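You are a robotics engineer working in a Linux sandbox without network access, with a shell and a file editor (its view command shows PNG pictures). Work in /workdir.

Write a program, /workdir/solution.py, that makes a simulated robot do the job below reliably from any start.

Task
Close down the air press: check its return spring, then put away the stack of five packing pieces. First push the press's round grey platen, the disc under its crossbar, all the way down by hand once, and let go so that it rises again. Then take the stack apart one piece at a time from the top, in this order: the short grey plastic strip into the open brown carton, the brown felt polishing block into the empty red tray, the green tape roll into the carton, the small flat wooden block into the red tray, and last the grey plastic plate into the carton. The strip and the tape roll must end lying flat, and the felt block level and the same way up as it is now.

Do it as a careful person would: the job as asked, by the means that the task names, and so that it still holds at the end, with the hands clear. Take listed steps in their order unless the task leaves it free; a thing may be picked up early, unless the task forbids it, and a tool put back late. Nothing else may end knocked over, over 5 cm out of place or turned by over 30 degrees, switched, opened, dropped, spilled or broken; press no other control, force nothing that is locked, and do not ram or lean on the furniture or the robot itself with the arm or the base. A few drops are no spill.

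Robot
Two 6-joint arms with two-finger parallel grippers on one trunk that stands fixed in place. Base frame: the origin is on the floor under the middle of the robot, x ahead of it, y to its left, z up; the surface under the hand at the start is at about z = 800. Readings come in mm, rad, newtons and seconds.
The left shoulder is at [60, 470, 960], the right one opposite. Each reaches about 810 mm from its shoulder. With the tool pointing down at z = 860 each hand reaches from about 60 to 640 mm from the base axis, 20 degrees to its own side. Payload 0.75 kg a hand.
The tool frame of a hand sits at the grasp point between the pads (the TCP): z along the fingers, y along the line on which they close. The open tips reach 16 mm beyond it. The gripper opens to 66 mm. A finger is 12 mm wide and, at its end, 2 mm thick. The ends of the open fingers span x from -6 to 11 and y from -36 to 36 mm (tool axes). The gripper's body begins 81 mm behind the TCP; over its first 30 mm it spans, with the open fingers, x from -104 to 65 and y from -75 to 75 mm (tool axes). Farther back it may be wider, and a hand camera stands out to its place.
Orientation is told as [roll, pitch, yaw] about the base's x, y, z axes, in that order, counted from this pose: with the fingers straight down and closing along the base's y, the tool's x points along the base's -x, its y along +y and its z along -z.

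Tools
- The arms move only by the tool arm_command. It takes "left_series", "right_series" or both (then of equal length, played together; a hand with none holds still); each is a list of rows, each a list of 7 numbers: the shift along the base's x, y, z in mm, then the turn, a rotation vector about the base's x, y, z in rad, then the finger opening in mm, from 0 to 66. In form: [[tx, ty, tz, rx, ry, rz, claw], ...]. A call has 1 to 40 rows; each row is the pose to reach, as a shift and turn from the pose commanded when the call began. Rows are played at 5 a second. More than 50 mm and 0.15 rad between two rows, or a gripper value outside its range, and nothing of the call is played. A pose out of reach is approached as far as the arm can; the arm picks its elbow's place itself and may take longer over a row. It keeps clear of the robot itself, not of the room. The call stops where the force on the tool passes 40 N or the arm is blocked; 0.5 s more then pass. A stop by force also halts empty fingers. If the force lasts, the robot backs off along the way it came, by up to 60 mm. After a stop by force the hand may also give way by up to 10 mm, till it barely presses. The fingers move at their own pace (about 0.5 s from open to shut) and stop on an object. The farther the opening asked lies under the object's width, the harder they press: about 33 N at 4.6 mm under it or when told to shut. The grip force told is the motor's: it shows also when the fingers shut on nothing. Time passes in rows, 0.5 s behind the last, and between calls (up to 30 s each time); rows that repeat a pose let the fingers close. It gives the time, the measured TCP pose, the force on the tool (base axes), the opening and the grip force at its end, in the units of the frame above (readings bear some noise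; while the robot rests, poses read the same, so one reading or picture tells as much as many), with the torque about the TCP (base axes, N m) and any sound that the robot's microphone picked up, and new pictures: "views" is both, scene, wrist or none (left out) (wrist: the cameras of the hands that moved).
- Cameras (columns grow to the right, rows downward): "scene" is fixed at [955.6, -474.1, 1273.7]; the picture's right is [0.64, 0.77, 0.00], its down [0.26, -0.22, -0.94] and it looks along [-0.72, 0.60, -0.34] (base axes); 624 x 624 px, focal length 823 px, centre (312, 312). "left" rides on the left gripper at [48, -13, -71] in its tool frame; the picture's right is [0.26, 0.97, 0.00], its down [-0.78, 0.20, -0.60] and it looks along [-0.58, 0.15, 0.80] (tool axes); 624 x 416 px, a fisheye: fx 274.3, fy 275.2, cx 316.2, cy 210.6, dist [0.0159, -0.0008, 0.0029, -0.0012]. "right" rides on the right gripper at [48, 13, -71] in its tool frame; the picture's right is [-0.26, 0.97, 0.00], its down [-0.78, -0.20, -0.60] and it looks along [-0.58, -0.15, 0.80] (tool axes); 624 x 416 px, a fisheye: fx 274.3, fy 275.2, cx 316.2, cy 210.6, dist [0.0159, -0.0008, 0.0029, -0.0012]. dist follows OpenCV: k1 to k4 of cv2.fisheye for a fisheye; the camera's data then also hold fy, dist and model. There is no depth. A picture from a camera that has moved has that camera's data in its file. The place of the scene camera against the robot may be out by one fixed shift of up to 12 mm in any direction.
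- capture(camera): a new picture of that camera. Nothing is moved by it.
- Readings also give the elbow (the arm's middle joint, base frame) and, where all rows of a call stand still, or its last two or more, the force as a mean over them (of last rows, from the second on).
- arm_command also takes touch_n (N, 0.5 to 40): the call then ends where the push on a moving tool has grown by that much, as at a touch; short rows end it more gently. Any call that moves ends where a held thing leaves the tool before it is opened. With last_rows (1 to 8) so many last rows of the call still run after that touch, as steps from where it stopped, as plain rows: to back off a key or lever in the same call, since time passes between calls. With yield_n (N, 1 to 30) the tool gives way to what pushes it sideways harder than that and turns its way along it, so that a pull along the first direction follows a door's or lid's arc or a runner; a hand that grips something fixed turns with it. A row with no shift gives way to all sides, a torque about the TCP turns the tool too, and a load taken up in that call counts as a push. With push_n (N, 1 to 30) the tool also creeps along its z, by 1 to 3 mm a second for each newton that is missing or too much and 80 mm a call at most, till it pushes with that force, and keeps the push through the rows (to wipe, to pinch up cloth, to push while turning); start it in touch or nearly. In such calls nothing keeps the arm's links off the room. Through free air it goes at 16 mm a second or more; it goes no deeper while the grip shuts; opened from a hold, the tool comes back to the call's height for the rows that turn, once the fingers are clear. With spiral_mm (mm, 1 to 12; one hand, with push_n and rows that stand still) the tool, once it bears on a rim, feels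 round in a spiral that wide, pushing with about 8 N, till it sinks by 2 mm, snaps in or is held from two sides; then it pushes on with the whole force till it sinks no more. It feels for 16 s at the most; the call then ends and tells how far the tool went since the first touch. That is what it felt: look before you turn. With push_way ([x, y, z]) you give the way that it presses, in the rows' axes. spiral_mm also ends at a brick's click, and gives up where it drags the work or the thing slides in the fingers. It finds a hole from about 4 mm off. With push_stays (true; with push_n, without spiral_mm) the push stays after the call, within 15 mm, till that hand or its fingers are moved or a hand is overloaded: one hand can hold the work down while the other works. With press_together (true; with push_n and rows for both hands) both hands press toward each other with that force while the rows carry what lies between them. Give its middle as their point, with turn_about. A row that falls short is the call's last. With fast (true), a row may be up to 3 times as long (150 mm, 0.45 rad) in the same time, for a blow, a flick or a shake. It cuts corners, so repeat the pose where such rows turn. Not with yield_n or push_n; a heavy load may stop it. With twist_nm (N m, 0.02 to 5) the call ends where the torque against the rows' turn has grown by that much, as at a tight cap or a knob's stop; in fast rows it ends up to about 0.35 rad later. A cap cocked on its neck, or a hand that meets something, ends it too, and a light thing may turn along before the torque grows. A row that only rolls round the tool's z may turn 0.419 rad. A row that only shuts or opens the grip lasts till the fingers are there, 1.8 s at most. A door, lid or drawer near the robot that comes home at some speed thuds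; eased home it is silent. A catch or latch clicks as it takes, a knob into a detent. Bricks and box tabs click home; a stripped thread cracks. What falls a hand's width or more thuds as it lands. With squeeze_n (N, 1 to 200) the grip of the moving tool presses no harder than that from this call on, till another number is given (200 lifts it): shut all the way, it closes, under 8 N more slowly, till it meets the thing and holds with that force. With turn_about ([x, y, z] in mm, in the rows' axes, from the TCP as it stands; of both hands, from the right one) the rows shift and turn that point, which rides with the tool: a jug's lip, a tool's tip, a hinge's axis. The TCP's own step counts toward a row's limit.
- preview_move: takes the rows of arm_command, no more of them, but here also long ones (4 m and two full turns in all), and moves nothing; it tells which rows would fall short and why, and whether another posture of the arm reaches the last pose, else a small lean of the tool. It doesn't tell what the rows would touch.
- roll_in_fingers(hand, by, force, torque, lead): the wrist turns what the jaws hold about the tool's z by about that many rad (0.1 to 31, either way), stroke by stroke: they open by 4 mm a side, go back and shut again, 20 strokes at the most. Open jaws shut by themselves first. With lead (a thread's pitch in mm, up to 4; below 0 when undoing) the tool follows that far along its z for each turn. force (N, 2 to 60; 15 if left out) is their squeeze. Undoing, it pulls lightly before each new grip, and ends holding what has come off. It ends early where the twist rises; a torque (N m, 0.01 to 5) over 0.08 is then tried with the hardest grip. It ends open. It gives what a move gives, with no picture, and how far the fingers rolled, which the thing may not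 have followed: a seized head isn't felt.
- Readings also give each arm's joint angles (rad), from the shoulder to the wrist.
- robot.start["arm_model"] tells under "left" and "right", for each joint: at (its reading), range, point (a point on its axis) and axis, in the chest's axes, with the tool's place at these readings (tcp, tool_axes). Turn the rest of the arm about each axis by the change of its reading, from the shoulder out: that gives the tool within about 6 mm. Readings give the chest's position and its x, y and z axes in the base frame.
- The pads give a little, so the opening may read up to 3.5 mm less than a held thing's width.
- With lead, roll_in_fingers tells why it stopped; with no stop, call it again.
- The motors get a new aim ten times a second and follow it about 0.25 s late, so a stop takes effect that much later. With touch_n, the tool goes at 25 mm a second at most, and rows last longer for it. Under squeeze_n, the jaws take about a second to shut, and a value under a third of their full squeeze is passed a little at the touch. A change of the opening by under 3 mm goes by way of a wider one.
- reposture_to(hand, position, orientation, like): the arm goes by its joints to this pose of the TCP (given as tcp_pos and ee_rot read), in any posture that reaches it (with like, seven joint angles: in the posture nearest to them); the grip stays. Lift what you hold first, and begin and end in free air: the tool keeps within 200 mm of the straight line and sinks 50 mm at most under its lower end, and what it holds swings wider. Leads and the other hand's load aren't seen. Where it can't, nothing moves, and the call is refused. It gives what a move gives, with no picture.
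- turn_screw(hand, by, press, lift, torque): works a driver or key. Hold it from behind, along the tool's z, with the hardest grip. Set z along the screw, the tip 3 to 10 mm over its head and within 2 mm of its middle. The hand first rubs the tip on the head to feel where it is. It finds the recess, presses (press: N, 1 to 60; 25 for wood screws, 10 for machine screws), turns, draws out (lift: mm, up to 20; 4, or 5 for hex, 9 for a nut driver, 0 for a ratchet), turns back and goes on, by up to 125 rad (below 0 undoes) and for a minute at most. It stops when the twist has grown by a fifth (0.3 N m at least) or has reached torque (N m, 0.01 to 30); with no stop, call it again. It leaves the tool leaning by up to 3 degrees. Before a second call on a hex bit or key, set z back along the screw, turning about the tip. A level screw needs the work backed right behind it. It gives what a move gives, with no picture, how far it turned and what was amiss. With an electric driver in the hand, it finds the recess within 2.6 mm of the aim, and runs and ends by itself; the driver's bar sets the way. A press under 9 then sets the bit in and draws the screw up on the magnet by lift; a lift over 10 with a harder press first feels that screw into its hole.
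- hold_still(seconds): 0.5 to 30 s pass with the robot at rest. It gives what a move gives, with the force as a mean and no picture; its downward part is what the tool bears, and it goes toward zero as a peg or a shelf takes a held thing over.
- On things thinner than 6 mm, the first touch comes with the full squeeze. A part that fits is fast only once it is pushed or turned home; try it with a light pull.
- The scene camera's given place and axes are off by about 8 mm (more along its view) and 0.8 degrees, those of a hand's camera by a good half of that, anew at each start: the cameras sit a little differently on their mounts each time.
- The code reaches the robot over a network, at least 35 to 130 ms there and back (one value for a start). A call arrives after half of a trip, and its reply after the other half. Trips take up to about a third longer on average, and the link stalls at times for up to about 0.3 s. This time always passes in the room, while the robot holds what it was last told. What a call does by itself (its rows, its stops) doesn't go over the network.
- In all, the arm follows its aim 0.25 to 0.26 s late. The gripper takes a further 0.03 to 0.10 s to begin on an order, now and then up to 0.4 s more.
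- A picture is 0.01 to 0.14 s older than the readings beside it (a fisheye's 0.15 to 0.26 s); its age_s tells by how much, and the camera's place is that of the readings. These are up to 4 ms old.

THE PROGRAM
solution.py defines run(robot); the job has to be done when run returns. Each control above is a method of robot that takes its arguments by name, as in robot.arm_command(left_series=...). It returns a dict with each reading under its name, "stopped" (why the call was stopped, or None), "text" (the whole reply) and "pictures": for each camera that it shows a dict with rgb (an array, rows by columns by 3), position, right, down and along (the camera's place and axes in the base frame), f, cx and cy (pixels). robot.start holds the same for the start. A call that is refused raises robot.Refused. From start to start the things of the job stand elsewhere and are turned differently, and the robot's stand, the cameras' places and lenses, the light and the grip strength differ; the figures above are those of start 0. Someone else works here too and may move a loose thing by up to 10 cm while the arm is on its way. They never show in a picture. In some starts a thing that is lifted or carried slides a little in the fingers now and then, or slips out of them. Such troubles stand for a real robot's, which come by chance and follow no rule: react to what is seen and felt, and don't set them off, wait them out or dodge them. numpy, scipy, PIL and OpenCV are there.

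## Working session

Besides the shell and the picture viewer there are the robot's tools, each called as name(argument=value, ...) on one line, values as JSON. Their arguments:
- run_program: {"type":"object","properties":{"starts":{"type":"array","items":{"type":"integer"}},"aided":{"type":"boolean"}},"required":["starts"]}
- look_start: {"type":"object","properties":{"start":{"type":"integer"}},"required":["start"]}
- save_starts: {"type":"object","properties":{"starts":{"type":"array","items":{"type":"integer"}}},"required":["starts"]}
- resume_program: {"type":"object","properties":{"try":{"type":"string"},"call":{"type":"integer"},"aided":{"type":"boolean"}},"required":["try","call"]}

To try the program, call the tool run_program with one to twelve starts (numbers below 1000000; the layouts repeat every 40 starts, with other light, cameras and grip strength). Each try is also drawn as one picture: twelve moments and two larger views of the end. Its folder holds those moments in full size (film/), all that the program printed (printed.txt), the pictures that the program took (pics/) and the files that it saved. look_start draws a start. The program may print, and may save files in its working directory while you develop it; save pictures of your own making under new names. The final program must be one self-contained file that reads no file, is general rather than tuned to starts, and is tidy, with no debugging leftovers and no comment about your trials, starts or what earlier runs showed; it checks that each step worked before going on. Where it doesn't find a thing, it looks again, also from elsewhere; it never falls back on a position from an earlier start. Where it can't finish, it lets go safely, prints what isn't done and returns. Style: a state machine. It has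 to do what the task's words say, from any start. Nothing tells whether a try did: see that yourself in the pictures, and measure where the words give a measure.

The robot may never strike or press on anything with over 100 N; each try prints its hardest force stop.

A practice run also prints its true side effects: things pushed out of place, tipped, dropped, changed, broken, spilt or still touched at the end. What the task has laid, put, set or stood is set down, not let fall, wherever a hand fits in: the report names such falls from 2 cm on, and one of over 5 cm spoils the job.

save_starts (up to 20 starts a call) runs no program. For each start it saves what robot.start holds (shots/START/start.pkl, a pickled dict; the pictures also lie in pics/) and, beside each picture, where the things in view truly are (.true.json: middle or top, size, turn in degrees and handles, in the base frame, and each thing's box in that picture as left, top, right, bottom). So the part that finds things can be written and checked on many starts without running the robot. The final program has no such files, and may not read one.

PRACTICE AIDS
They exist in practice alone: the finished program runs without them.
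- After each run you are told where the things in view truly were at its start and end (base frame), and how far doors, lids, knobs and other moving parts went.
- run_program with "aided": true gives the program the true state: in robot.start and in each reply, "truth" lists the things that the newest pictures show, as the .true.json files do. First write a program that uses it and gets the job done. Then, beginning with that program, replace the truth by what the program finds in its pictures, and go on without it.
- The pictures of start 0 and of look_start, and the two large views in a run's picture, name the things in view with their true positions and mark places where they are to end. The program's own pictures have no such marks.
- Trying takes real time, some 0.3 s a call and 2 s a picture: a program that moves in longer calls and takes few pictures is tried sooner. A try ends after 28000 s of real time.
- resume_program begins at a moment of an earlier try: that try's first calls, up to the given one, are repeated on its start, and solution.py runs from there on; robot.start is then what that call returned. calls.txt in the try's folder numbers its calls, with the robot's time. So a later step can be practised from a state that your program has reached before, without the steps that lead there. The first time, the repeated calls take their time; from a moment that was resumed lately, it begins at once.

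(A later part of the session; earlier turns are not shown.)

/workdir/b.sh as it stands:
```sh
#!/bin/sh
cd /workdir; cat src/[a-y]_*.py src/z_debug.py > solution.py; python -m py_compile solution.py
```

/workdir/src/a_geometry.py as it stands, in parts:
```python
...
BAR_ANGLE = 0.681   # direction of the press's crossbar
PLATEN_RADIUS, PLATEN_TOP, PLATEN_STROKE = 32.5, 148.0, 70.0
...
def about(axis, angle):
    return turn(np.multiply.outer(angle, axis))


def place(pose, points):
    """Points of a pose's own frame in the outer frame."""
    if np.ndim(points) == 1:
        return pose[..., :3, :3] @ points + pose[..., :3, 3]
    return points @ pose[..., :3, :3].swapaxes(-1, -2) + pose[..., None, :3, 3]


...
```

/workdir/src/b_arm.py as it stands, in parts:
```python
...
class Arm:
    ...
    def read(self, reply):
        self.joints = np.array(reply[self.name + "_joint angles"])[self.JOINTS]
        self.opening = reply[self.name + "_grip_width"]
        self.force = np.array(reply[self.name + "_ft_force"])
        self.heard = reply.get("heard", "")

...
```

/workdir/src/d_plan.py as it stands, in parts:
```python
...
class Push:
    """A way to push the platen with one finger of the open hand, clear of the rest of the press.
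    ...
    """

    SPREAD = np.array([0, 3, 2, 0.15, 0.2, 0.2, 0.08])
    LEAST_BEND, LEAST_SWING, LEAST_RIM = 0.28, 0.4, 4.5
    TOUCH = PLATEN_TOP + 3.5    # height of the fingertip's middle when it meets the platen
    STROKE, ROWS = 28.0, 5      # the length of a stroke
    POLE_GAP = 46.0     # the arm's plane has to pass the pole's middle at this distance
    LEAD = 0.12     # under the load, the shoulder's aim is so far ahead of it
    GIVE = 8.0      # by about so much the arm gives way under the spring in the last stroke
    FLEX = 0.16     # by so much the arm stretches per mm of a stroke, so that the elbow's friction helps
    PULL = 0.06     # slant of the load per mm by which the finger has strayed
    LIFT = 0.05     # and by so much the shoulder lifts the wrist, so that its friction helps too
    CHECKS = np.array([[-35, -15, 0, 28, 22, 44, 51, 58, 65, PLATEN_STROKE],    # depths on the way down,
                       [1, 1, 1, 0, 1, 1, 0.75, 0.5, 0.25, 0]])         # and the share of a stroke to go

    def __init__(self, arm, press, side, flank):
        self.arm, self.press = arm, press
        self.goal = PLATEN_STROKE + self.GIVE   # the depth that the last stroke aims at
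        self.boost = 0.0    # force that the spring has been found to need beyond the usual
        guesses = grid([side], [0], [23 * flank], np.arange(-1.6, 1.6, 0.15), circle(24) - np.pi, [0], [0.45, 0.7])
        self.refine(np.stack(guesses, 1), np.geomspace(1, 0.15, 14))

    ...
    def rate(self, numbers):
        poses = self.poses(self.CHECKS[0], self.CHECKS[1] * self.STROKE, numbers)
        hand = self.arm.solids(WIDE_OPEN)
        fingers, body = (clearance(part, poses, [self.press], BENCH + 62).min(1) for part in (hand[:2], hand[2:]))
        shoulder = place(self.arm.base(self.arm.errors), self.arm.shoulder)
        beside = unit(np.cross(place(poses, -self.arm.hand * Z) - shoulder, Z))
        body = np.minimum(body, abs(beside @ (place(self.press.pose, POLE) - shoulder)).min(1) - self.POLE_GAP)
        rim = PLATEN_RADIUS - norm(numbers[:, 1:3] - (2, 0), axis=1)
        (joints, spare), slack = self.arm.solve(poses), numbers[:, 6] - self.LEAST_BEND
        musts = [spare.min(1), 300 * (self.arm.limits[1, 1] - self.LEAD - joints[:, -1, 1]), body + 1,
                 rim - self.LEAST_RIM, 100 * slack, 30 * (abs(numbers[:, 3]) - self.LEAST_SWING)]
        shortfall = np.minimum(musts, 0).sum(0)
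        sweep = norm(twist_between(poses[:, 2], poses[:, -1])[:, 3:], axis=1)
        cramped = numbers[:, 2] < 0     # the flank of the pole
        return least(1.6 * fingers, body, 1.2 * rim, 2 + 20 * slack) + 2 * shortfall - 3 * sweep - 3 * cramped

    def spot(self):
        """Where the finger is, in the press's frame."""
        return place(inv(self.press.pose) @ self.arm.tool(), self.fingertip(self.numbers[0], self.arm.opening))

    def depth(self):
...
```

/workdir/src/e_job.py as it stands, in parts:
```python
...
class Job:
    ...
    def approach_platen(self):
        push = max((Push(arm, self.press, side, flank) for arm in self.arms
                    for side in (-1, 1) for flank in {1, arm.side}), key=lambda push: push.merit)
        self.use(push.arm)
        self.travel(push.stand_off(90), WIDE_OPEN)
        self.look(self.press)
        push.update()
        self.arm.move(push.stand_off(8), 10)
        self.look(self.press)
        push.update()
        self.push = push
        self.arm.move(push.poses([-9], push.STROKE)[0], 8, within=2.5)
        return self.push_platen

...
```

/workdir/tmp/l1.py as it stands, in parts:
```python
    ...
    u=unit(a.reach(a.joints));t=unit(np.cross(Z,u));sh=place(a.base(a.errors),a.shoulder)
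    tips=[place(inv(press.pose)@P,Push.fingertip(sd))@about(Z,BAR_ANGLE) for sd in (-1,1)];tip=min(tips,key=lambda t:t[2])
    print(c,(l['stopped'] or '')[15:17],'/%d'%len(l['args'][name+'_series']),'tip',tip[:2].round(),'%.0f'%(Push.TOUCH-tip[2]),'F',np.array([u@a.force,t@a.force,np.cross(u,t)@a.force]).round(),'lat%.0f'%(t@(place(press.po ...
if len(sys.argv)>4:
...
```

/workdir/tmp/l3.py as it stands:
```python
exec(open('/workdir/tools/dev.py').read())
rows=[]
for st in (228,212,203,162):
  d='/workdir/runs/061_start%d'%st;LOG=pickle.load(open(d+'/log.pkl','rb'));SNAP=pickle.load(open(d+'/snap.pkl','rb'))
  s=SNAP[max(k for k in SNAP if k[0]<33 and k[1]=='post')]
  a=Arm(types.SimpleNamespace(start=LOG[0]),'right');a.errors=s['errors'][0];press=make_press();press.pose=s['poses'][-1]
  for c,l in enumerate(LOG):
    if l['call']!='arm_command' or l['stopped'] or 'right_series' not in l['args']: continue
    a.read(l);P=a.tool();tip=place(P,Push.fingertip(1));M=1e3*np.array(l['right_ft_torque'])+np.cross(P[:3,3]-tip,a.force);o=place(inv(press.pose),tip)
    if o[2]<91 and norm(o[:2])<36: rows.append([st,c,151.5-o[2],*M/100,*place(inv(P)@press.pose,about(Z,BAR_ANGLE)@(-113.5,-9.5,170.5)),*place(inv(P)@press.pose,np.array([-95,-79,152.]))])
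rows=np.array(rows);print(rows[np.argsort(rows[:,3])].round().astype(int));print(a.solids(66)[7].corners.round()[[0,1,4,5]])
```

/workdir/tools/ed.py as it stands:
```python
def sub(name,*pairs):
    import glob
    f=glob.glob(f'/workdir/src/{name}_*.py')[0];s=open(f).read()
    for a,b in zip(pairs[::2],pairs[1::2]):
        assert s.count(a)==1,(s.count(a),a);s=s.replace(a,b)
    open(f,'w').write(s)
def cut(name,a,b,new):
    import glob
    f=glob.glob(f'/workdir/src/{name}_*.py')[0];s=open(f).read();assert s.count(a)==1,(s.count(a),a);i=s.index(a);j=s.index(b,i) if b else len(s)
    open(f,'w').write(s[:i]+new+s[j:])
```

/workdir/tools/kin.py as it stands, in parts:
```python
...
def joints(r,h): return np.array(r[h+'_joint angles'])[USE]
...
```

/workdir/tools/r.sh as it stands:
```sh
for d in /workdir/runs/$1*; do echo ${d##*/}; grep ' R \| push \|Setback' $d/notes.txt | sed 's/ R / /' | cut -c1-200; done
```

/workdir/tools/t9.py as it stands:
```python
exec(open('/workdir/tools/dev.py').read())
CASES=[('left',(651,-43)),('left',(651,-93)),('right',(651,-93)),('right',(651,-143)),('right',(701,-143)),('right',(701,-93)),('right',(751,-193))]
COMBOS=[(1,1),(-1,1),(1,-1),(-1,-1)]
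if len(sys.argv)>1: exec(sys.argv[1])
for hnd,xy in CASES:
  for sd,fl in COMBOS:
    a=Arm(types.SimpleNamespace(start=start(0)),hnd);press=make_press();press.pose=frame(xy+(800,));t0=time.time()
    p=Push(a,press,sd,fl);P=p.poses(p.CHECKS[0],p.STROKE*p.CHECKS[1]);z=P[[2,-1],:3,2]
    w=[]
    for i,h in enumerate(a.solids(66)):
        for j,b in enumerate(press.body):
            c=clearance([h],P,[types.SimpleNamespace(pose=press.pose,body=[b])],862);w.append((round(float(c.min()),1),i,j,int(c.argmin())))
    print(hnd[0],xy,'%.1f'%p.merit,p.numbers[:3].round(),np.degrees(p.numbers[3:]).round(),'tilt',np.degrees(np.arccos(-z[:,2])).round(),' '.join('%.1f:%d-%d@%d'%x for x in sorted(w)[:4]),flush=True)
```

run_program(starts=[203,212,228,160,186], aided=true)

```text
start 203: the program ran to its end; ended at 549 s after 270 calls; force stops 76, the hardest at 45 N; side effects: none; picture: runs/063_start203/film.png
truly, at the start (base frame, mm): press platen middle [701.0, -93.0, 946.0], slid to -0.0 (shut 0.0, open 70.0); short grey plastic strip middle [410.0, -80.0, 882.0], turned -90.0 degrees; coaster carton middle [466.0, 76.0, 822.0], turned -171.0 degrees; felt polishing block middle [410.0, -80.0, 858.0], turned -90.0 degrees; red parts tray middle [349.0, -269.0, 816.0], turned 163.0 degrees; insulating tape middle [410.0, -80.0, 832.0], turned -90.0 degrees; wooden packing piece middle [410.0, -80.0, 819.0], turned -90.0 degrees; grey plastic plate middle [410.0, -80.0, 807.0], turned -90.0 degrees; clamp pad middle [577.0, -184.0, 830.0], slid to -0.0 (shut 0.0, open 30.0); pine blank middle [622.0, 197.0, 834.0], turned -88.0 degrees
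truly, at the end (base frame, mm): press platen middle [701.0, -93.0, 946.0], slid to -0.0 (shut 0.0, open 70.0); short grey plastic strip middle [410.0, -80.0, 882.0], turned -90.0 degrees; coaster carton middle [466.0, 76.0, 822.0], turned -171.0 degrees; felt polishing block middle [410.0, -80.0, 858.0], turned -90.0 degrees; red parts tray middle [349.0, -269.0, 816.0], turned 163.0 degrees; insulating tape middle [410.0, -80.0, 832.0], turned -90.0 degrees; wooden packing piece middle [410.0, -80.0, 819.0], turned -90.0 degrees; grey plastic plate middle [410.0, -80.0, 807.0], turned -90.0 degrees; grooved pine coaster middle [719.0, -214.0, 864.0], turned -90.0 degrees; clamp pad middle [577.0, -184.0, 830.0], slid to -0.0 (shut 0.0, open 30.0); pine blank middle [622.0, 197.0, 834.0], turned -88.0 degrees; pine blank middle [621.0, 197.0, 822.0], turned -88.0 degrees; pine blank middle [622.0, 197.0, 810.0], turned -90.0 degrees; blue glue dauber middle [740.0, 195.0, 826.0], turned -80.0 degrees; black suction head middle [703.0, -345.0, 885.0], turned -90.0 degrees; black vacuum lever middle [863.0, 215.0, 883.0], turned to -25.0 degrees (shut -25.0, open 25.0)
truly, parts that move: press platen slides from 0 (shut) to 70 (open) mm: -0 at the start, -0 to 70 on the way, -0 at the end; clamp pad slides from 0 (shut) to 30 (open) mm: -0 at the start, -0 to -0 on the way, -0 at the end; fittings drawer slides from 0 (shut) to 340 (open) mm: 0 at the start, 0 to 0 on the way, 0 at the end; transfer pusher slides from 0 (shut) to 122 (open) mm: -0 at the start, -0 to -0 on the way, -0 at the end; black vacuum lever turns from -25 (shut) to 25 (open) degrees: -25 at the start, -25 to -25 on the way, -25 at the end
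264 Not done: the strip is not laid in the carton; the felt block is not laid in the red tray; the tape roll is no

start 212: the program ran to its end; ended at 384 s after 152 calls; force stops 11, the hardest at 40 N; side effects: none; picture: runs/063_start212/film.png
truly, at the start (base frame, mm): press platen middle [701.0, -93.0, 946.0], slid to -0.0 (shut 0.0, open 70.0); short grey plastic strip middle [410.0, -80.0, 882.0], turned -90.0 degrees; coaster carton middle [431.0, 130.0, 822.0], turned 83.0 degrees; felt polishing block middle [410.0, -80.0, 858.0], turned -90.0 degrees; red parts tray middle [378.0, -245.0, 816.0], turned -113.0 degrees; insulating tape middle [410.0, -80.0, 832.0], turned -90.0 degrees; wooden packing piece middle [410.0, -80.0, 819.0], turned -90.0 degrees; grey plastic plate middle [410.0, -80.0, 807.0], turned -90.0 degrees; clamp pad middle [577.0, -184.0, 830.0], slid to -0.0 (shut 0.0, open 30.0); pine blank middle [622.0, 197.0, 834.0], turned -88.0 degrees
truly, at the end (base frame, mm): press platen middle [701.0, -93.0, 946.0], slid to -0.0 (shut 0.0, open 70.0); short grey plastic strip middle [410.0, -80.0, 882.0], turned -90.0 degrees; coaster carton middle [431.0, 130.0, 822.0], turned 83.0 degrees; felt polishing block middle [410.0, -80.0, 858.0], turned -90.0 degrees; red parts tray middle [378.0, -245.0, 816.0], turned -113.0 degrees; insulating tape middle [410.0, -80.0, 832.0], turned -90.0 degrees; wooden packing piece middle [410.0, -80.0, 819.0], turned -90.0 degrees; grey plastic plate middle [410.0, -80.0, 807.0], turned -90.0 degrees; grooved pine coaster middle [719.0, -215.0, 864.0], turned -90.0 degrees; transfer pusher middle [731.0, -319.0, 873.0], slid to -0.0 (shut 0.0, open 122.0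); black suction head middle [703.0, -345.0, 885.0], turned -90.0 degrees; clamp pad middle [577.0, -184.0, 830.0], slid to -0.0 (shut 0.0, open 30.0); thin grey plastic shim middle [947.0, -25.0, 857.0], turned -90.0 degrees; cork scrap middle [677.0, -439.0, 879.0], turned -90.0 degrees; amber vacuum tube middle [876.0, -375.0, 827.0]; blue glue dauber middle [740.0, 195.0, 826.0], turned -80.0 degrees
truly, parts that move: press platen slides from 0 (shut) to 70 (open) mm: -0 at the start, -0 to 70 on the way, -0 at the end; clamp pad slides from 0 (shut) to 30 (open) mm: -0 at the start, -0 to -0 on the way, -0 at the end; fittings drawer slides from 0 (shut) to 340 (open) mm: 0 at the start, 0 to 0 on the way, 0 at the end; transfer pusher slides from 0 (shut) to 122 (open) mm: -0 at the start, -0 to -0 on the way, -0 at the end
144 Not done: the strip is not laid in the carton; the felt block is not laid in the red tray; the tape roll is no

start 228: the program ran to its end; ended at 445 s after 187 calls; force stops 31, the hardest at 42 N; side effects: none; picture: runs/063_start228/film.png
truly, at the start (base frame, mm): press platen middle [701.0, -93.0, 946.0], slid to -0.0 (shut 0.0, open 70.0); short grey plastic strip middle [410.0, -80.0, 882.0], turned -90.0 degrees; coaster carton middle [437.0, 65.0, 822.0], turned -52.0 degrees; felt polishing block middle [410.0, -80.0, 858.0], turned -90.0 degrees; red parts tray middle [373.0, -236.0, 816.0], turned -80.0 degrees; insulating tape middle [410.0, -80.0, 832.0], turned -90.0 degrees; wooden packing piece middle [410.0, -80.0, 819.0], turned -90.0 degrees; grey plastic plate middle [410.0, -80.0, 807.0], turned -90.0 degrees; clamp pad middle [577.0, -184.0, 830.0], slid to -0.0 (shut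 0.0, open 30.0); fittings drawer middle [406.0, -7.0, 675.0], slid to 0.0 (shut 0.0, open 340.0)
truly, at the end (base frame, mm): press platen middle [701.0, -93.0, 946.0], slid to -0.0 (shut 0.0, open 70.0); short grey plastic strip middle [410.0, -80.0, 882.0], turned -90.0 degrees; coaster carton middle [437.0, 65.0, 822.0], turned -52.0 degrees; felt polishing block middle [410.0, -80.0, 858.0], turned -90.0 degrees; red parts tray middle [373.0, -236.0, 816.0], turned -80.0 degrees; insulating tape middle [410.0, -80.0, 832.0], turned -90.0 degrees; wooden packing piece middle [410.0, -80.0, 819.0], turned -90.0 degrees; grey plastic plate middle [410.0, -80.0, 807.0], turned -90.0 degrees; grooved pine coaster middle [719.0, -214.0, 864.0], turned -90.0 degrees; transfer pusher middle [731.0, -319.0, 873.0], slid to -0.0 (shut 0.0, open 122.0); black suction head middle [703.0, -345.0, 885.0], turned -90.0 degrees; clamp pad middle [577.0, -184.0, 830.0], slid to -0.0 (shut 0.0, open 30.0); thin grey plastic shim middle [948.0, -25.0, 857.0], turned -90.0 degrees; cork scrap middle [677.0, -439.0, 879.0], turned -90.0 degrees; amber vacuum tube middle [876.0, -375.0, 827.0]; blue glue dauber middle [740.0, 195.0, 826.0], turned -80.0 degrees
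truly, parts that move: press platen slides from 0 (shut) to 70 (open) mm: -0 at the start, -0 to 70 on the way, -0 at the end; clamp pad slides from 0 (shut) to 30 (open) mm: -0 at the start, -0 to -0 on the way, -0 at the end; fittings drawer slides from 0 (shut) to 340 (open) mm: 0 at the start, 0 to 0 on the way, 0 at the end; transfer pusher slides from 0 (shut) to 122 (open) mm: -0 at the start, -0 to -0 on the way, -0 at the end
179 Not done: the strip is not laid in the carton; the felt block is not laid in the red tray; the tape roll is no

start 160: the program ran to its end; ended at 369 s after 139 calls; force stops 14, the hardest at 43 N; side effects: none; picture: runs/063_start160/film.png
truly, at the start (base frame, mm): press platen middle [651.0, -43.0, 946.0], slid to -0.0 (shut 0.0, open 70.0); short grey plastic strip middle [360.0, -30.0, 882.0], turned -90.0 degrees; coaster carton middle [411.0, 162.0, 822.0], turned 75.0 degrees; felt polishing block middle [360.0, -30.0, 858.0], turned -90.0 degrees; red parts tray middle [310.0, -171.0, 816.0], turned -10.0 degrees; insulating tape middle [360.0, -30.0, 832.0], turned -90.0 degrees; wooden packing piece middle [360.0, -30.0, 819.0], turned -90.0 degrees; grey plastic plate middle [360.0, -30.0, 807.0], turned -90.0 degrees; clamp pad middle [527.0, -134.0, 830.0], slid to -0.0 (shut 0.0, open 30.0); pine blank middle [572.0, 247.0, 834.0], turned -88.0 degrees; pine blank middle [571.0, 247.0, 822.0], turned -88.0 degrees; pine blank middle [572.0, 247.0, 810.0], turned -90.0 degrees; fittings drawer middle [356.0, 43.0, 675.0], slid to 0.0 (shut 0.0, open 340.0)
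truly, at the end (base frame, mm): press platen middle [651.0, -43.0, 946.0], slid to -0.0 (shut 0.0, open 70.0); short grey plastic strip middle [360.0, -30.0, 882.0], turned -90.0 degrees; coaster carton middle [411.0, 162.0, 822.0], turned 75.0 degrees; felt polishing block middle [360.0, -30.0, 858.0], turned -90.0 degrees; red parts tray middle [310.0, -171.0, 816.0], turned -10.0 degrees; insulating tape middle [360.0, -30.0, 832.0], turned -90.0 degrees; wooden packing piece middle [360.0, -30.0, 819.0], turned -90.0 degrees; grey plastic plate middle [360.0, -30.0, 807.0], turned -90.0 degrees; grooved pine coaster middle [669.0, -165.0, 864.0], turned -90.0 degrees; clamp pad middle [527.0, -134.0, 830.0], slid to -0.0 (shut 0.0, open 30.0); transfer pusher middle [681.0, -269.0, 873.0], slid to -0.0 (shut 0.0, open 122.0); black suction head middle [653.0, -295.0, 885.0], turned -90.0 degrees; pine blank middle [572.0, 247.0, 834.0], turned -88.0 degrees; pine blank middle [571.0, 247.0, 822.0], turned -88.0 degrees; blue glue dauber middle [690.0, 245.0, 826.0], turned -80.0 degrees; pine blank middle [572.0, 247.0, 810.0], turned -90.0 degrees
truly, parts that move: press platen slides from 0 (shut) to 70 (open) mm: -0 at the start, -0 to 70 on the way, -0 at the end; clamp pad slides from 0 (shut) to 30 (open) mm: -0 at the start, -0 to -0 on the way, -0 at the end; fittings drawer slides from 0 (shut) to 340 (open) mm: 0 at the start, 0 to 0 on the way, 0 at the end; transfer pusher slides from 0 (shut) to 122 (open) mm: -0 at the start, -0 to -0 on the way, -0 at the end; mill door turns from 0 (shut) to 110 (open) degrees: 0 at the start, 0 to 0 on the way, 0 at the end
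131 Not done: the strip is not laid in the carton; the felt block is not laid in the red tray; the tape roll is no

start 186: the program ran to its end; ended at 381 s after 147 calls; force stops 14, the hardest at 47 N; side effects: none; picture: runs/063_start186/film.png
truly, at the start (base frame, mm): press platen middle [651.0, -93.0, 946.0], slid to -0.0 (shut 0.0, open 70.0); short grey plastic strip middle [360.0, -80.0, 882.0], turned -90.0 degrees; coaster carton middle [394.0, 143.0, 822.0], turned 20.0 degrees; felt polishing block middle [360.0, -80.0, 858.0], turned -90.0 degrees; red parts tray middle [317.0, -242.0, 816.0], turned -174.0 degrees; insulating tape middle [360.0, -80.0, 832.0], turned -90.0 degrees; wooden packing piece middle [360.0, -80.0, 819.0], turned -90.0 degrees; grey plastic plate middle [360.0, -80.0, 807.0], turned -90.0 degrees; clamp pad middle [527.0, -184.0, 830.0], slid to -0.0 (shut 0.0, open 30.0); pine blank middle [572.0, 197.0, 834.0], turned -88.0 degrees; pine blank middle [571.0, 197.0, 822.0], turned -88.0 degrees; pine blank middle [572.0, 197.0, 810.0], turned -90.0 degrees; fittings drawer middle [356.0, -7.0, 675.0], slid to 0.0 (shut 0.0, open 340.0)
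truly, at the end (base frame, mm): press platen middle [651.0, -93.0, 946.0], slid to -0.0 (shut 0.0, open 70.0); short grey plastic strip middle [360.0, -80.0, 882.0], turned -90.0 degrees; coaster carton middle [394.0, 143.0, 822.0], turned 20.0 degrees; felt polishing block middle [360.0, -80.0, 858.0], turned -90.0 degrees; red parts tray middle [317.0, -242.0, 816.0], turned -174.0 degrees; insulating tape middle [360.0, -80.0, 832.0], turned -90.0 degrees; wooden packing piece middle [360.0, -80.0, 819.0], turned -90.0 degrees; grey plastic plate middle [360.0, -80.0, 807.0], turned -90.0 degrees; grooved pine coaster middle [669.0, -215.0, 864.0], turned -90.0 degrees; clamp pad middle [527.0, -184.0, 830.0], slid to -0.0 (shut 0.0, open 30.0); pine blank middle [572.0, 197.0, 834.0], turned -88.0 degrees; pine blank middle [571.0, 197.0, 822.0], turned -88.0 degrees; pine blank middle [572.0, 197.0, 810.0], turned -90.0 degrees; blue glue dauber middle [690.0, 195.0, 826.0], turned -80.0 degrees; transfer pusher middle [681.0, -319.0, 873.0], slid to -0.0 (shut 0.0, open 122.0); black suction head middle [653.0, -345.0, 885.0], turned -90.0 degrees
truly, parts that move: press platen slides from 0 (shut) to 70 (open) mm: -0 at the start, -0 to 70 on the way, -0 at the end; clamp pad slides from 0 (shut) to 30 (open) mm: -0 at the start, -0 to -0 on the way, -0 at the end; fittings drawer slides from 0 (shut) to 340 (open) mm: 0 at the start, 0 to 0 on the way, 0 at the end; transfer pusher slides from 0 (shut) to 122 (open) mm: -0 at the start, -0 to -0 on the way, -0 at the end; mill door turns from 0 (shut) to 110 (open) degrees: 0 at the start, 0 to 0 on the way, 0 at the end; black vacuum lever turns from -25 (shut) to 25 (open) degrees: -25 at the start, -25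 to -25 on the way, -25 at the end
139 Not done: the strip is not laid in the carton; the felt block is not laid in the red tray; the tape roll is no
```

```bash
cd /workdir && sh tools/r.sh 063
```

```text
063_start160
28 push left 8.0 [   1.     7.3   22.9   23.1 -145.6  -16.6   74. ]
37 7 28@25 F-5,25|59@25 F4,23|67@24 F-11,33T [70.0] W0 
49 7 32@25 F-4,23|X4/6@24|52@24 F-12,29|68@24 F-3,31T [70.0] W1 
60 7 23@24 F-3,25|57@26 F7,21|66@24 F-11,32T [70.0] W0 
71 7 30@26 F2,21|59@25 F3,22|68@23 F-16,33T [70.0] W0 
79 push left 7.9 [ -1.    8.5  23.   23.   40.6 -18.5  77.2]
92 7 32@26 F-3,23|X3/6@24|X3/6@24|51@24 F-5,29|69@25 F-6,32T [70.0] W1 
103 7 27@24 F-2,24|X4/6@23|47@25 F-2,25|X3/7@23|66@25 F-8,32T [68.9] W0 
118 7 30@26 F-4,24|X3/6@24|X3/6@24|X4/6@23|47@24 F-15,31|69@25 F-2,30T [70.0] W1 
131 7 32@25 F-3,23|X3/6@24|50@24 F-6,26|X3/7@24|68@26 F-13,34T [70.0] W1 
063_start186
29 push right 2.3 [   1.    11.2   25.7  -31.8 -160.2   11.5   41.4]
40 7 27@24 F16,20|54@25 F26,22|68@30 F-8,27T [70.0] W0 
51 7 24@25 F-8,22|52@25 F-11,23|68@33 F-10,32T [70.0] W2 FAIL
73 7 X3/6@24|22@25 F-9,21|53@27 F7,23|X3/7@27|X6/6T@39 [27.3] W0 FAIL
88 7 27@24 F0,20|56@25 F23,22|69@31 F14,28T [70.0] W0 
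97 push right 3.5 [ -1.   -7.   24.8 -32.   18.6  12.9  48.7]
106 7 30@24 F6,20|55@23 F-9,24|70@24 F-5,29T [70.0] W0 
116 7 26@23 F-8,21|54@23 F-9,23|70@24 F-1,28T [70.0] W0 
128 7 20@25 F9,22|50@24 F-1,23|70@25 F-9,30T [70.0] W0 
139 7 19@24 F16,22|X3/6@26|54@26 F-10,24|71@27 F-3,26T [70.0] W0 
063_start203
29 push right -3.1 [   1.   -11.   -22.4   48.7 -142.4    1.8   57.1]
45 7 25@-25 F-17,26|X6/6@-31|X4/4@-25|48@-23 F6,24|71@-25 F2,26T [70.0] W0 
61 7 25@-24 F-21,28|X3/6@-25|57@-21 F-4,25|70@-25 F8,28T [70.0] W0 
76 7 31@-24 F-7,22|58@-23 F4,24|X6/6@-26|X4/4@-26|69@-23 F-0,27T [67.8] W0 
92 7 X3/3@-21|22@-21 F14,20|51@-22 F16,23|X6/6@-24|70@-23 F-5,29T [70.0] W0 
101 push right -2.1 [ -1.    1.1  27.6 -26.3  16.3  23.8  32.3]
179 7 30@30 F-12,23|X3/7@31|X6/6@28|X6/6@29|50@30 F-2,29|X3/6@30|X3/6@30|X6/6@29|X6/6@31|X5/6@29|X3/6@28|X4/7@29|X5/6@29|X3/6@30|X4/6@29|X4/6@30|X6/6@29|X6/6@30|X4/6@29|X3/7@29|X3/6@28|X4/6@28|X3/6@28
264 7 18@28 F-27,25|X3/7@29|46@31 F-24,26|X3/7@29|X3/6@29|X5/7@28|X6/6@31|X5/6@30|X3/7@29|X6/6@30|X6/6@28|X4/6@28|X2/6@29|X4/7@29|55@31 F-15,32|X3/7@31|X3/6@29|X5/7@29|X5/7@30|X6/7@28|X4/7@28|X4/7@29|
063_start212
29 push right -2.3 [   1.   -13.4  -23.3   46.5 -139.7   -6.4   51.9]
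39 7 27@-24 F-2,22|58@-24 F23,23|69@-25 F-12,28T [70.0] W0 
51 7 X3/3@-21|18@-22 F-15,24|50@-22 F-1,25|70@-23 F8,26T [70.0] W0 
65 7 22@-24 F-3,25|X3/6@-24|X3/6@-26|44@-24 F-12,29|71@-26 F-7,32T [70.0] W0 
86 7 X3/6@-23|19@-23 F1,24|X4/7@-25|54@-24 F1,25|X3/6@-24|X6/6T@-25|70@-26 F-4,29 [70.0] W0 
95 push right -3.4 [ -1.  -10.  -22.2  38.4  68.1 -30.6  40.9]
104 7 28@-24 F11,21|55@-23 F26,24|67@-24 F1,31T [70.0] W0 
119 7 X3/6@-24|27@-23 F-10,22|X3/6@-25|57@-24 F5,24|X3/6@-23|67@-24 F25,27T [70.0] W0 
129 7 24@-24 F9,23|59@-23 F5,25|67@-24 F-3,29T [70.0] W0 
144 7 34@-23 F18,21|58@-25 F1,27|66@-24 F-8,33T [70.0] W1 
063_start228
30 push right -3.1 [   1.   -12.2  -23.2   46.3 -140.1   -3.7   47.8]
39 7 19@-21 F-15,30|52@-23 F10,23|67@-25 F-7,28T [70.0] W0 
51 7 28@-22 F15,22|53@-25 F4,24|68@-28 F-4,32T [70.0] W1 
71 7 21@-23 F-14,29|X3/6@-22|X3/6@-24|46@-23 F1,24|X4/6@-25|X4/5@-26|56@-25 F-9,30|X3/7@-28|67@-25 F-0,31T [70.0] W0 
116 7 19@-21 F-20,30|44@-22 F-19,30|X6/6@-23|X4/7@-25|X6/6T@-24|67@-25 F-9,32|X3/7@-26|X4/6@-27|X4/7@-27|66@-23 F3,31|X3/6@-23|X4/7@-25|X5/7@-25|X6/7@-25|X4/7@-26|X7/7@-24|X4/7@-26|X4/7@-26|X7/7@-26|X
125 push right -3.8 [ -1.  -10.9 -24.8  36.5  69.8 -29.1  39.9]
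137 7 21@-25 F-15,25|X3/6@-26|54@-24 F-18,24|X2/6@-27|69@-29 F13,30T [70.0] W0 
156 7 23@-24 F-10,26|X3/6@-27|48@-25 F-3,26|X4/7@-30|X2/6@-30|X3/3@-31|59@-30 F-4,26|69@-31 F1,31T [70.0] W0 
165 7 28@-29 F3,25|X3/6@-32|X3/6@-31|41@-31 F-3,25 [42.1] W0 FAIL
179 7 24@-24 F-8,24|49@-25 F-3,24|66@-25 F2,30T [70.0] W0 
```

```bash
cd /workdir && grep '^116 R' runs/063_start228/notes.txt | cut -c190-; python - <<'E'
s=open('tmp/l1.py').read()
s=s.replace("""'q',' '.join('%.2f'%x for x in a.joints-[0,0,a.crook,0,0,0]),""","""'q %.2f %.2f'%(a.joints[1],a.joints[2]-a.crook),'M',((1e3*np.array(l[name+'_ft_torque'])+np.cross(P[:3,3]-place(press.pose,about(Z,BAR_ANGLE)@tip),a.force))/100).round(),""").replace("key=lambda t:t[2]","key=lambda t:norm(t[:2])+t[2]/3")
open('tmp/l1.py','w').write(s)
E
N=5 python tmp/l1.py 063_start186 37 40; N=5 python tmp/l1.py 063_start186 51 51;N=5 python tmp/l1.py 063_start186 88 88 1; N=5 python tmp/l1.py 063_start186 106 106;N=5 python tmp/l1.py 063_start186 139 139; for c in 39 51 71 87 95 116 137 156 179; do N=5 python tmp/l1.py 063_start228 $c $c; done
```

```text
26|X7/7@-26|X7/7@-24|X3/7@-25|68@-24 F0,32 [70.0] W0 
37  /6 tip [ 8. 29.] 53 F [ 9. -0. 20.] lat-265 q 1.07 0.45 M [ 2.  2. -6.] 1:4-5 5:4-6 7:3-5 10:3-6 11:5-5
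38  /6 tip [ 6. 32.] 68 F [-8. 12. 27.] lat-242 q 1.05 0.41 M [-18. -50. -29.] 5:4-5 7:4-6 11:5-5 12:1-0 13:5-6
39  /13 tip [14. 27.] -13 F [ 7.  1. -6.] lat-265 q 1.01 0.40 M [-2.  1. -6.] 15:1-0 16:1-4 28:0-12 28:3-0 30:0-0
40  /5 tip [12. 36.] -47 F [36.  0. -7.] lat-270 q 0.95 0.44 M [  1.   1. -16.] 21:1-4 26:1-0 27:0-12 30:0-0 30:0-1
51 2  /9 tip [10. 31.] 36 F [-35.  -1.   1.] lat-266 q 1.04 0.48 M [-1. -0. 17.] 12:4-5 12:1-6 14:1-5 16:3-5 16:4-6
88  /5 tip [12. 37.] -46 F [38.  1. -8.] lat-270 q 0.94 0.46 M [  1.   1. -17.] 21:1-4 26:0-12 27:1-0 30:0-0 30:0-1
106  /4 tip [-5. 32.] -48 F [36.  0. -8.] lat-270 q 0.89 0.51 M [  1.   1. -14.] 18:0-4 25:0-0 30:0-1 30:0-2 30:0-3
139  /4 tip [-4. 32.] -49 F [13. -1. -7.] lat-269 q 0.89 0.52 M [-0. -1. -5.] 17:0-4 26:0-0 30:0-1 30:0-2 30:0-3
39  /5 tip [-11. -25.] -40 F [ 35.   3. -11.] lat-61 q 0.99 0.51 M [-4. 12.  9.] 8:1-0 10:1-3 12:3-0 12:1-4 16:4-1
51  /3 tip [-10. -26.] -31 F [21.  3. -1.] lat-61 q 1.00 0.53 M [-5.  6. -1.] 9:1-0 9:1-1 11:1-3 12:1-4 14:3-0
71  /5 tip [-10. -28.] -44 F [-6.  2. -7.] lat-61 q 0.99 0.52 M [ 2. -3. -0.] 10:1-0 11:1-3 13:1-4 13:3-0 17:4-1
87 4  /6 tip [-14. -27.] 43 F [-10.  -1.   5.] lat-72 q 1.06 0.50 M [ 2. -2.  0.] 4:1-1 10:3-1 12:0-4 15:0-0 16:7-1
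95  /4 tip [-15. -26.] 36 F [19.  0. 21.] lat-62 q 1.06 0.58 M [-5.  3.  1.] 2:1-1 7:3-1 12:4-8 14:1-17 16:4-17
116  /4 tip [-11. -25.] -47 F [ 32.   2. -10.] lat-61 q 0.99 0.51 M [-4. 11.  8.] 8:1-0 9:1-3 13:1-4 14:3-0 17:4-0
137  /5 tip [ -9. -31.] -44 F [21.  0. -8.] lat-61 q 0.99 0.45 M [-2.  8.  7.] 12:0-4 18:0-0 20:1-4 21:1-9 22:0-3
156  /4 tip [-10. -31.] -51 F [25. -1. -8.] lat-59 q 0.98 0.46 M [-3.  9.  8.] 13:0-4 19:0-0 20:0-3 22:1-4 22:2-0
179  /5 tip [ -8. -32.] -46 F [23.  0. -8.] lat-60 q 1.00 0.43 M [-2.  8.  7.] 14:0-4 18:0-0 22:0-3 22:1-4 23:2-0
```

```bash
cd /workdir && cat > tmp/e.py <<'E'
from ed import *
sub('d','[-35, -15, 0, 28, 22, 44, 51, 58, 65, PLATEN_STROKE]','[-35, -15, 0, 28, 26, 52, 56, 61, 66, PLATEN_STROKE]','np.geomspace(1, 0.15, 14))','np.geomspace(1, 0.1, 28))')
E
PYTHONPATH=tools python tmp/e.py && time python tools/t9.py "CASES=CASES[:1]+CASES[2:]" | cut -c1-150 | awk '$4>-12'; for c in 37 48 69 114 135 154 177; do N=5 python tmp/l1.py 063_start228 $c $c; done
```

```text
l (651, -43) 8.0 [ 1.  6. 23.] [  23. -146.  -13.   42.] tilt [87. 73.] 7.5:0-0@8 7.7:1-4@1 8.5:1-6@3 8.6:1-5@3
l (651, -43) 7.4 [-1.  9. 23.] [ 25.  40. -17.  44.] tilt [89. 76.] 6.4:1-0@7 6.5:1-4@5 7.2:0-5@3 7.7:0-6@3
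l (651, -43) -10.8 [  1. -25.  -6.] [-33.  -7.  49.  34.] tilt [90. 79.] -4.0:1-0@1 -3.6:0-0@4 -3.0:1-1@8 -3.0:1-2@8
l (651, -43) -9.9 [-1. 13.  8.] [ 23. -45. -44.  30.] tilt [75. 62.] -3.3:9-5@5 -3.2:4-5@5 -2.8:9-6@5 -2.3:4-6@6
r (651, -93) 1.3 [  1. -10.  25.] [ -29. -164.   12.   22.] tilt [52. 34.] 3.4:4-5@8 3.5:4-0@9 4.0:1-0@9 6.3:4-1@9
r (651, -93) 3.2 [-1. -6. 26.] [-31.  23.   6.  29.] tilt [56. 40.] 5.2:0-0@9 5.3:4-5@5 5.4:4-0@9 5.4:6-6@9
r (651, -93) -0.9 [  1.  13. -24.] [  30. -116.   -9.   26.] tilt [72. 55.] 3.9:7-0@9 4.0:1-0@3 4.2:4-1@9 4.4:7-3@9
r (651, -93) 0.8 [ -1.   6. -24.] [ 30.  73. -12.  34.] tilt [70. 54.] 5.1:6-0@9 5.2:4-1@3 5.7:0-0@3 6.3:9-1@9
r (651, -143) 6.8 [ 1.  5. 23.] [ -33. -159.    4.   36.] tilt [53. 38.] 7.6:1-0@9 9.4:4-0@9 9.4:4-5@5 9.4:5-5@9
r (651, -143) 5.2 [-1. -9. 24.] [-33.  21.  11.  42.] tilt [55. 39.] 6.7:7-10@3 6.7:9-5@9 7.1:0-0@9 7.6:6-5@9
r (651, -143) 3.2 [  1.  -3. -23.] [  36. -121.   -5.   35.] tilt [69. 53.] 7.1:1-4@1 7.6:1-1@3 8.0:1-0@3 8.3:4-1@9
r (651, -143) 4.1 [ -1.  10. -23.] [ 45.  67. -11.  39.] tilt [75. 60.] 6.7:0-17@8 6.9:0-0@2 8.0:0-4@1 9.4:4-17@5
r (701, -143) 0.7 [ 1. 12. 26.] [ -27. -166.    8.   21.] tilt [58. 41.] 2.8:4-0@9 2.8:4-5@5 4.0:1-0@9 4.3:5-5@8
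r (701, -143) 3.1 [-1. -5. 26.] [-27.  13.   9.  27.] tilt [57. 41.] 5.3:4-0@9 5.3:6-5@9 5.4:4-5@5 5.4:9-5@9
r (701, -143) -1.3 [  1.  -7. -26.] [  49. -113.  -11.   27.] tilt [81. 65.] 3.2:4-1@9 3.3:7-3@9 3.6:1-0@3 4.0:3-1@9
r (701, -143) -0.8 [ -1. -11. -20.] [ 41.  64. -27.  25.] tilt [76. 58.] 4.3:6-0@9 4.3:7-18@7 4.4:0-1@3 4.8:9-1@9
r (701, -93) -3.4 [  1. -12. -22.] [  48. -141.   -1.   30.] tilt [84. 69.] 1.3:1-1@5 1.3:7-3@9 1.4:1-17@5 1.4:7-0@9
r (701, -93) -2.7 [ -1. -12. -24.] [ 37.  70. -30.  23.] tilt [78. 60.] 2.2:9-1@9 2.3:7-18@7 2.4:6-0@8 2.6:2-1@9
r (751, -193) -4.3 [  1. -16.  22.] [ -23. -155.    0.   16.] tilt [57. 40.] -1.4:4-5@7 0.1:4-0@9 1.4:4-1@9 1.6:1-0@9
r (751, -193) 1.0 [-1. -4. 27.] [-23.   8.  16.  20.] tilt [60. 44.] 3.2:4-5@8 3.4:9-5@8 5.2:4-0@9 5.3:0-0@9
r (751, -193) -8.7 [ -1. -14. -20.] [ 48.  39. -20.  34.] tilt [84. 70.] -2.1:6-0@5 -2.1:6-3@6 -1.8:9-1@9 -0.7:4-1@9
37  /7 tip [-18. -26.] 71 F [ -7. -12.  28.] lat-79 q 1.09 0.48 M [32. -3. 29.] 3:1-1 4:7-0 6:7-3 7:7-1 8:0-0
48  /6 tip [-17. -28.] 70 F [ -4. -13.  32.] lat-78 q 1.09 0.48 M [ 5. -1.  6.] 4:7-0 5:1-1 6:7-3 7:7-1 8:1-17
69  /6 tip [-19. -26.] 73 F [ -0. -15.  31.] lat-78 q 1.09 0.50 M [30.  5. 29.] 3:1-1 6:7-0 6:7-3 7:0-0 7:7-1
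114  /7 tip [-19. -25.] 70 F [  0. -11.  32.] lat-78 q 1.08 0.49 M [18.  4. 22.] 3:1-1 6:7-0 6:0-0 8:7-3 9:3-1
135  /6 tip [-15. -27.] 72 F [ 13. -17.  30.] lat-91 q 1.09 0.41 M [4. 7. 4.] -2:6-0 4:0-1 4:9-1 5:2-1 6:4-1
154  /7 tip [-18. -29.] 73 F [  1. -17.  31.] lat-88 q 1.09 0.40 M [7. 4. 3.] -1:6-0 3:0-1 3:7-18 6:9-1 6:2-1
177  /6 tip [-13. -23.] 70 F [ 2. -7. 30.] lat-94 q 1.09 0.40 M [20.  4. 26.] 1:6-0 1:4-1 2:9-1 2:0-1 3:2-1
real	2m41.387s
user	2m40.650s
sys	0m0.859s
```

```bash
cd /workdir && sed -i "s/for st in (228,212,203,162)/for st in (228,212,203)/; s/061_start/063_start/; s/if o\[2\]<91 and/if o[2]<88 and/; s/\*M\/100,/*M\/100,*a.force,/" tmp/l3.py && python tmp/l3.py
```

```text
[[228  48  72   5  -1   6   0 -14  32 -53 -16 -96 -62   5 -95]
 [203  59  73   7  -1   4  10  -8  28 -53 -16 -98 -62   4 -97]
 [203  74  71   8  -6   4   0  -6  27 -49 -17 -97 -60   3 -96]
 [228  91  70  17   4  22   6 -11  31 -49 -14 -94 -58   6 -92]
 [203  43  74  17  -2  13   0   1  26 -53 -16 -99 -62   5 -98]
 [228 114  72  18   4  22   2 -11  32 -51 -15 -94 -60   6 -93]
 [203  90  73  19  -8  10  -4  -7  28 -51 -18 -98 -61   3 -97]
 [212  37  73  25 -11  16  -9 -15  27 -51 -17 -96 -60   4 -95]
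 [212  63  75  27  -6  23  -6 -10  31 -51 -19 -96 -60   1 -95]
 [228  69  75  30   5  29   4 -15  31 -51 -19 -96 -61   2 -95]
 [212  49  75  31   1  34   9  -7  26 -52 -17 -97 -60   4 -96]
 [228  37  73  32  -3  29  -4 -14  27 -52 -15 -96 -61   6 -95]
 [212  84  75  34  -4  35  -1 -15  29 -51 -19 -97 -61   1 -96]
 [228  85  74  34   0  32  -5 -18  32 -52 -16 -97 -61   5 -96]]
[[-112.  -22. -116.]
 [-102.  -22.  -95.]
 [ -42.  -22. -149.]
 [ -32.  -22. -128.]]
```

```bash
cd /workdir && cat > tmp/e.py <<'E'
from ed import *
sub('d','np.geomspace(1, 0.1, 28))','np.geomspace(1, 0.12, 18))',
'''        cramped = numbers[:, 2] < 0     # the flank of the pole
''','',''' - 3 * sweep - 3 * cramped
''',''' - 3 * sweep

    def appeal(self):
        """A straighter arm trips the force stop more often, and the pole's flank is harder to get to."""
        return self.merit + 15 * min(self.numbers[6], 0.5) - 2 * (self.numbers[2] < 0)
''','GIVE = 8.0 ','GIVE = 7.0 ')
sub('e','for flank in {1, arm.side}), key=lambda push: push.merit)','for flank in {1, arm.side}), key=Push.appeal)')
E
PYTHONPATH=tools python tmp/e.py && ./b.sh
```

```text
(no output)
```

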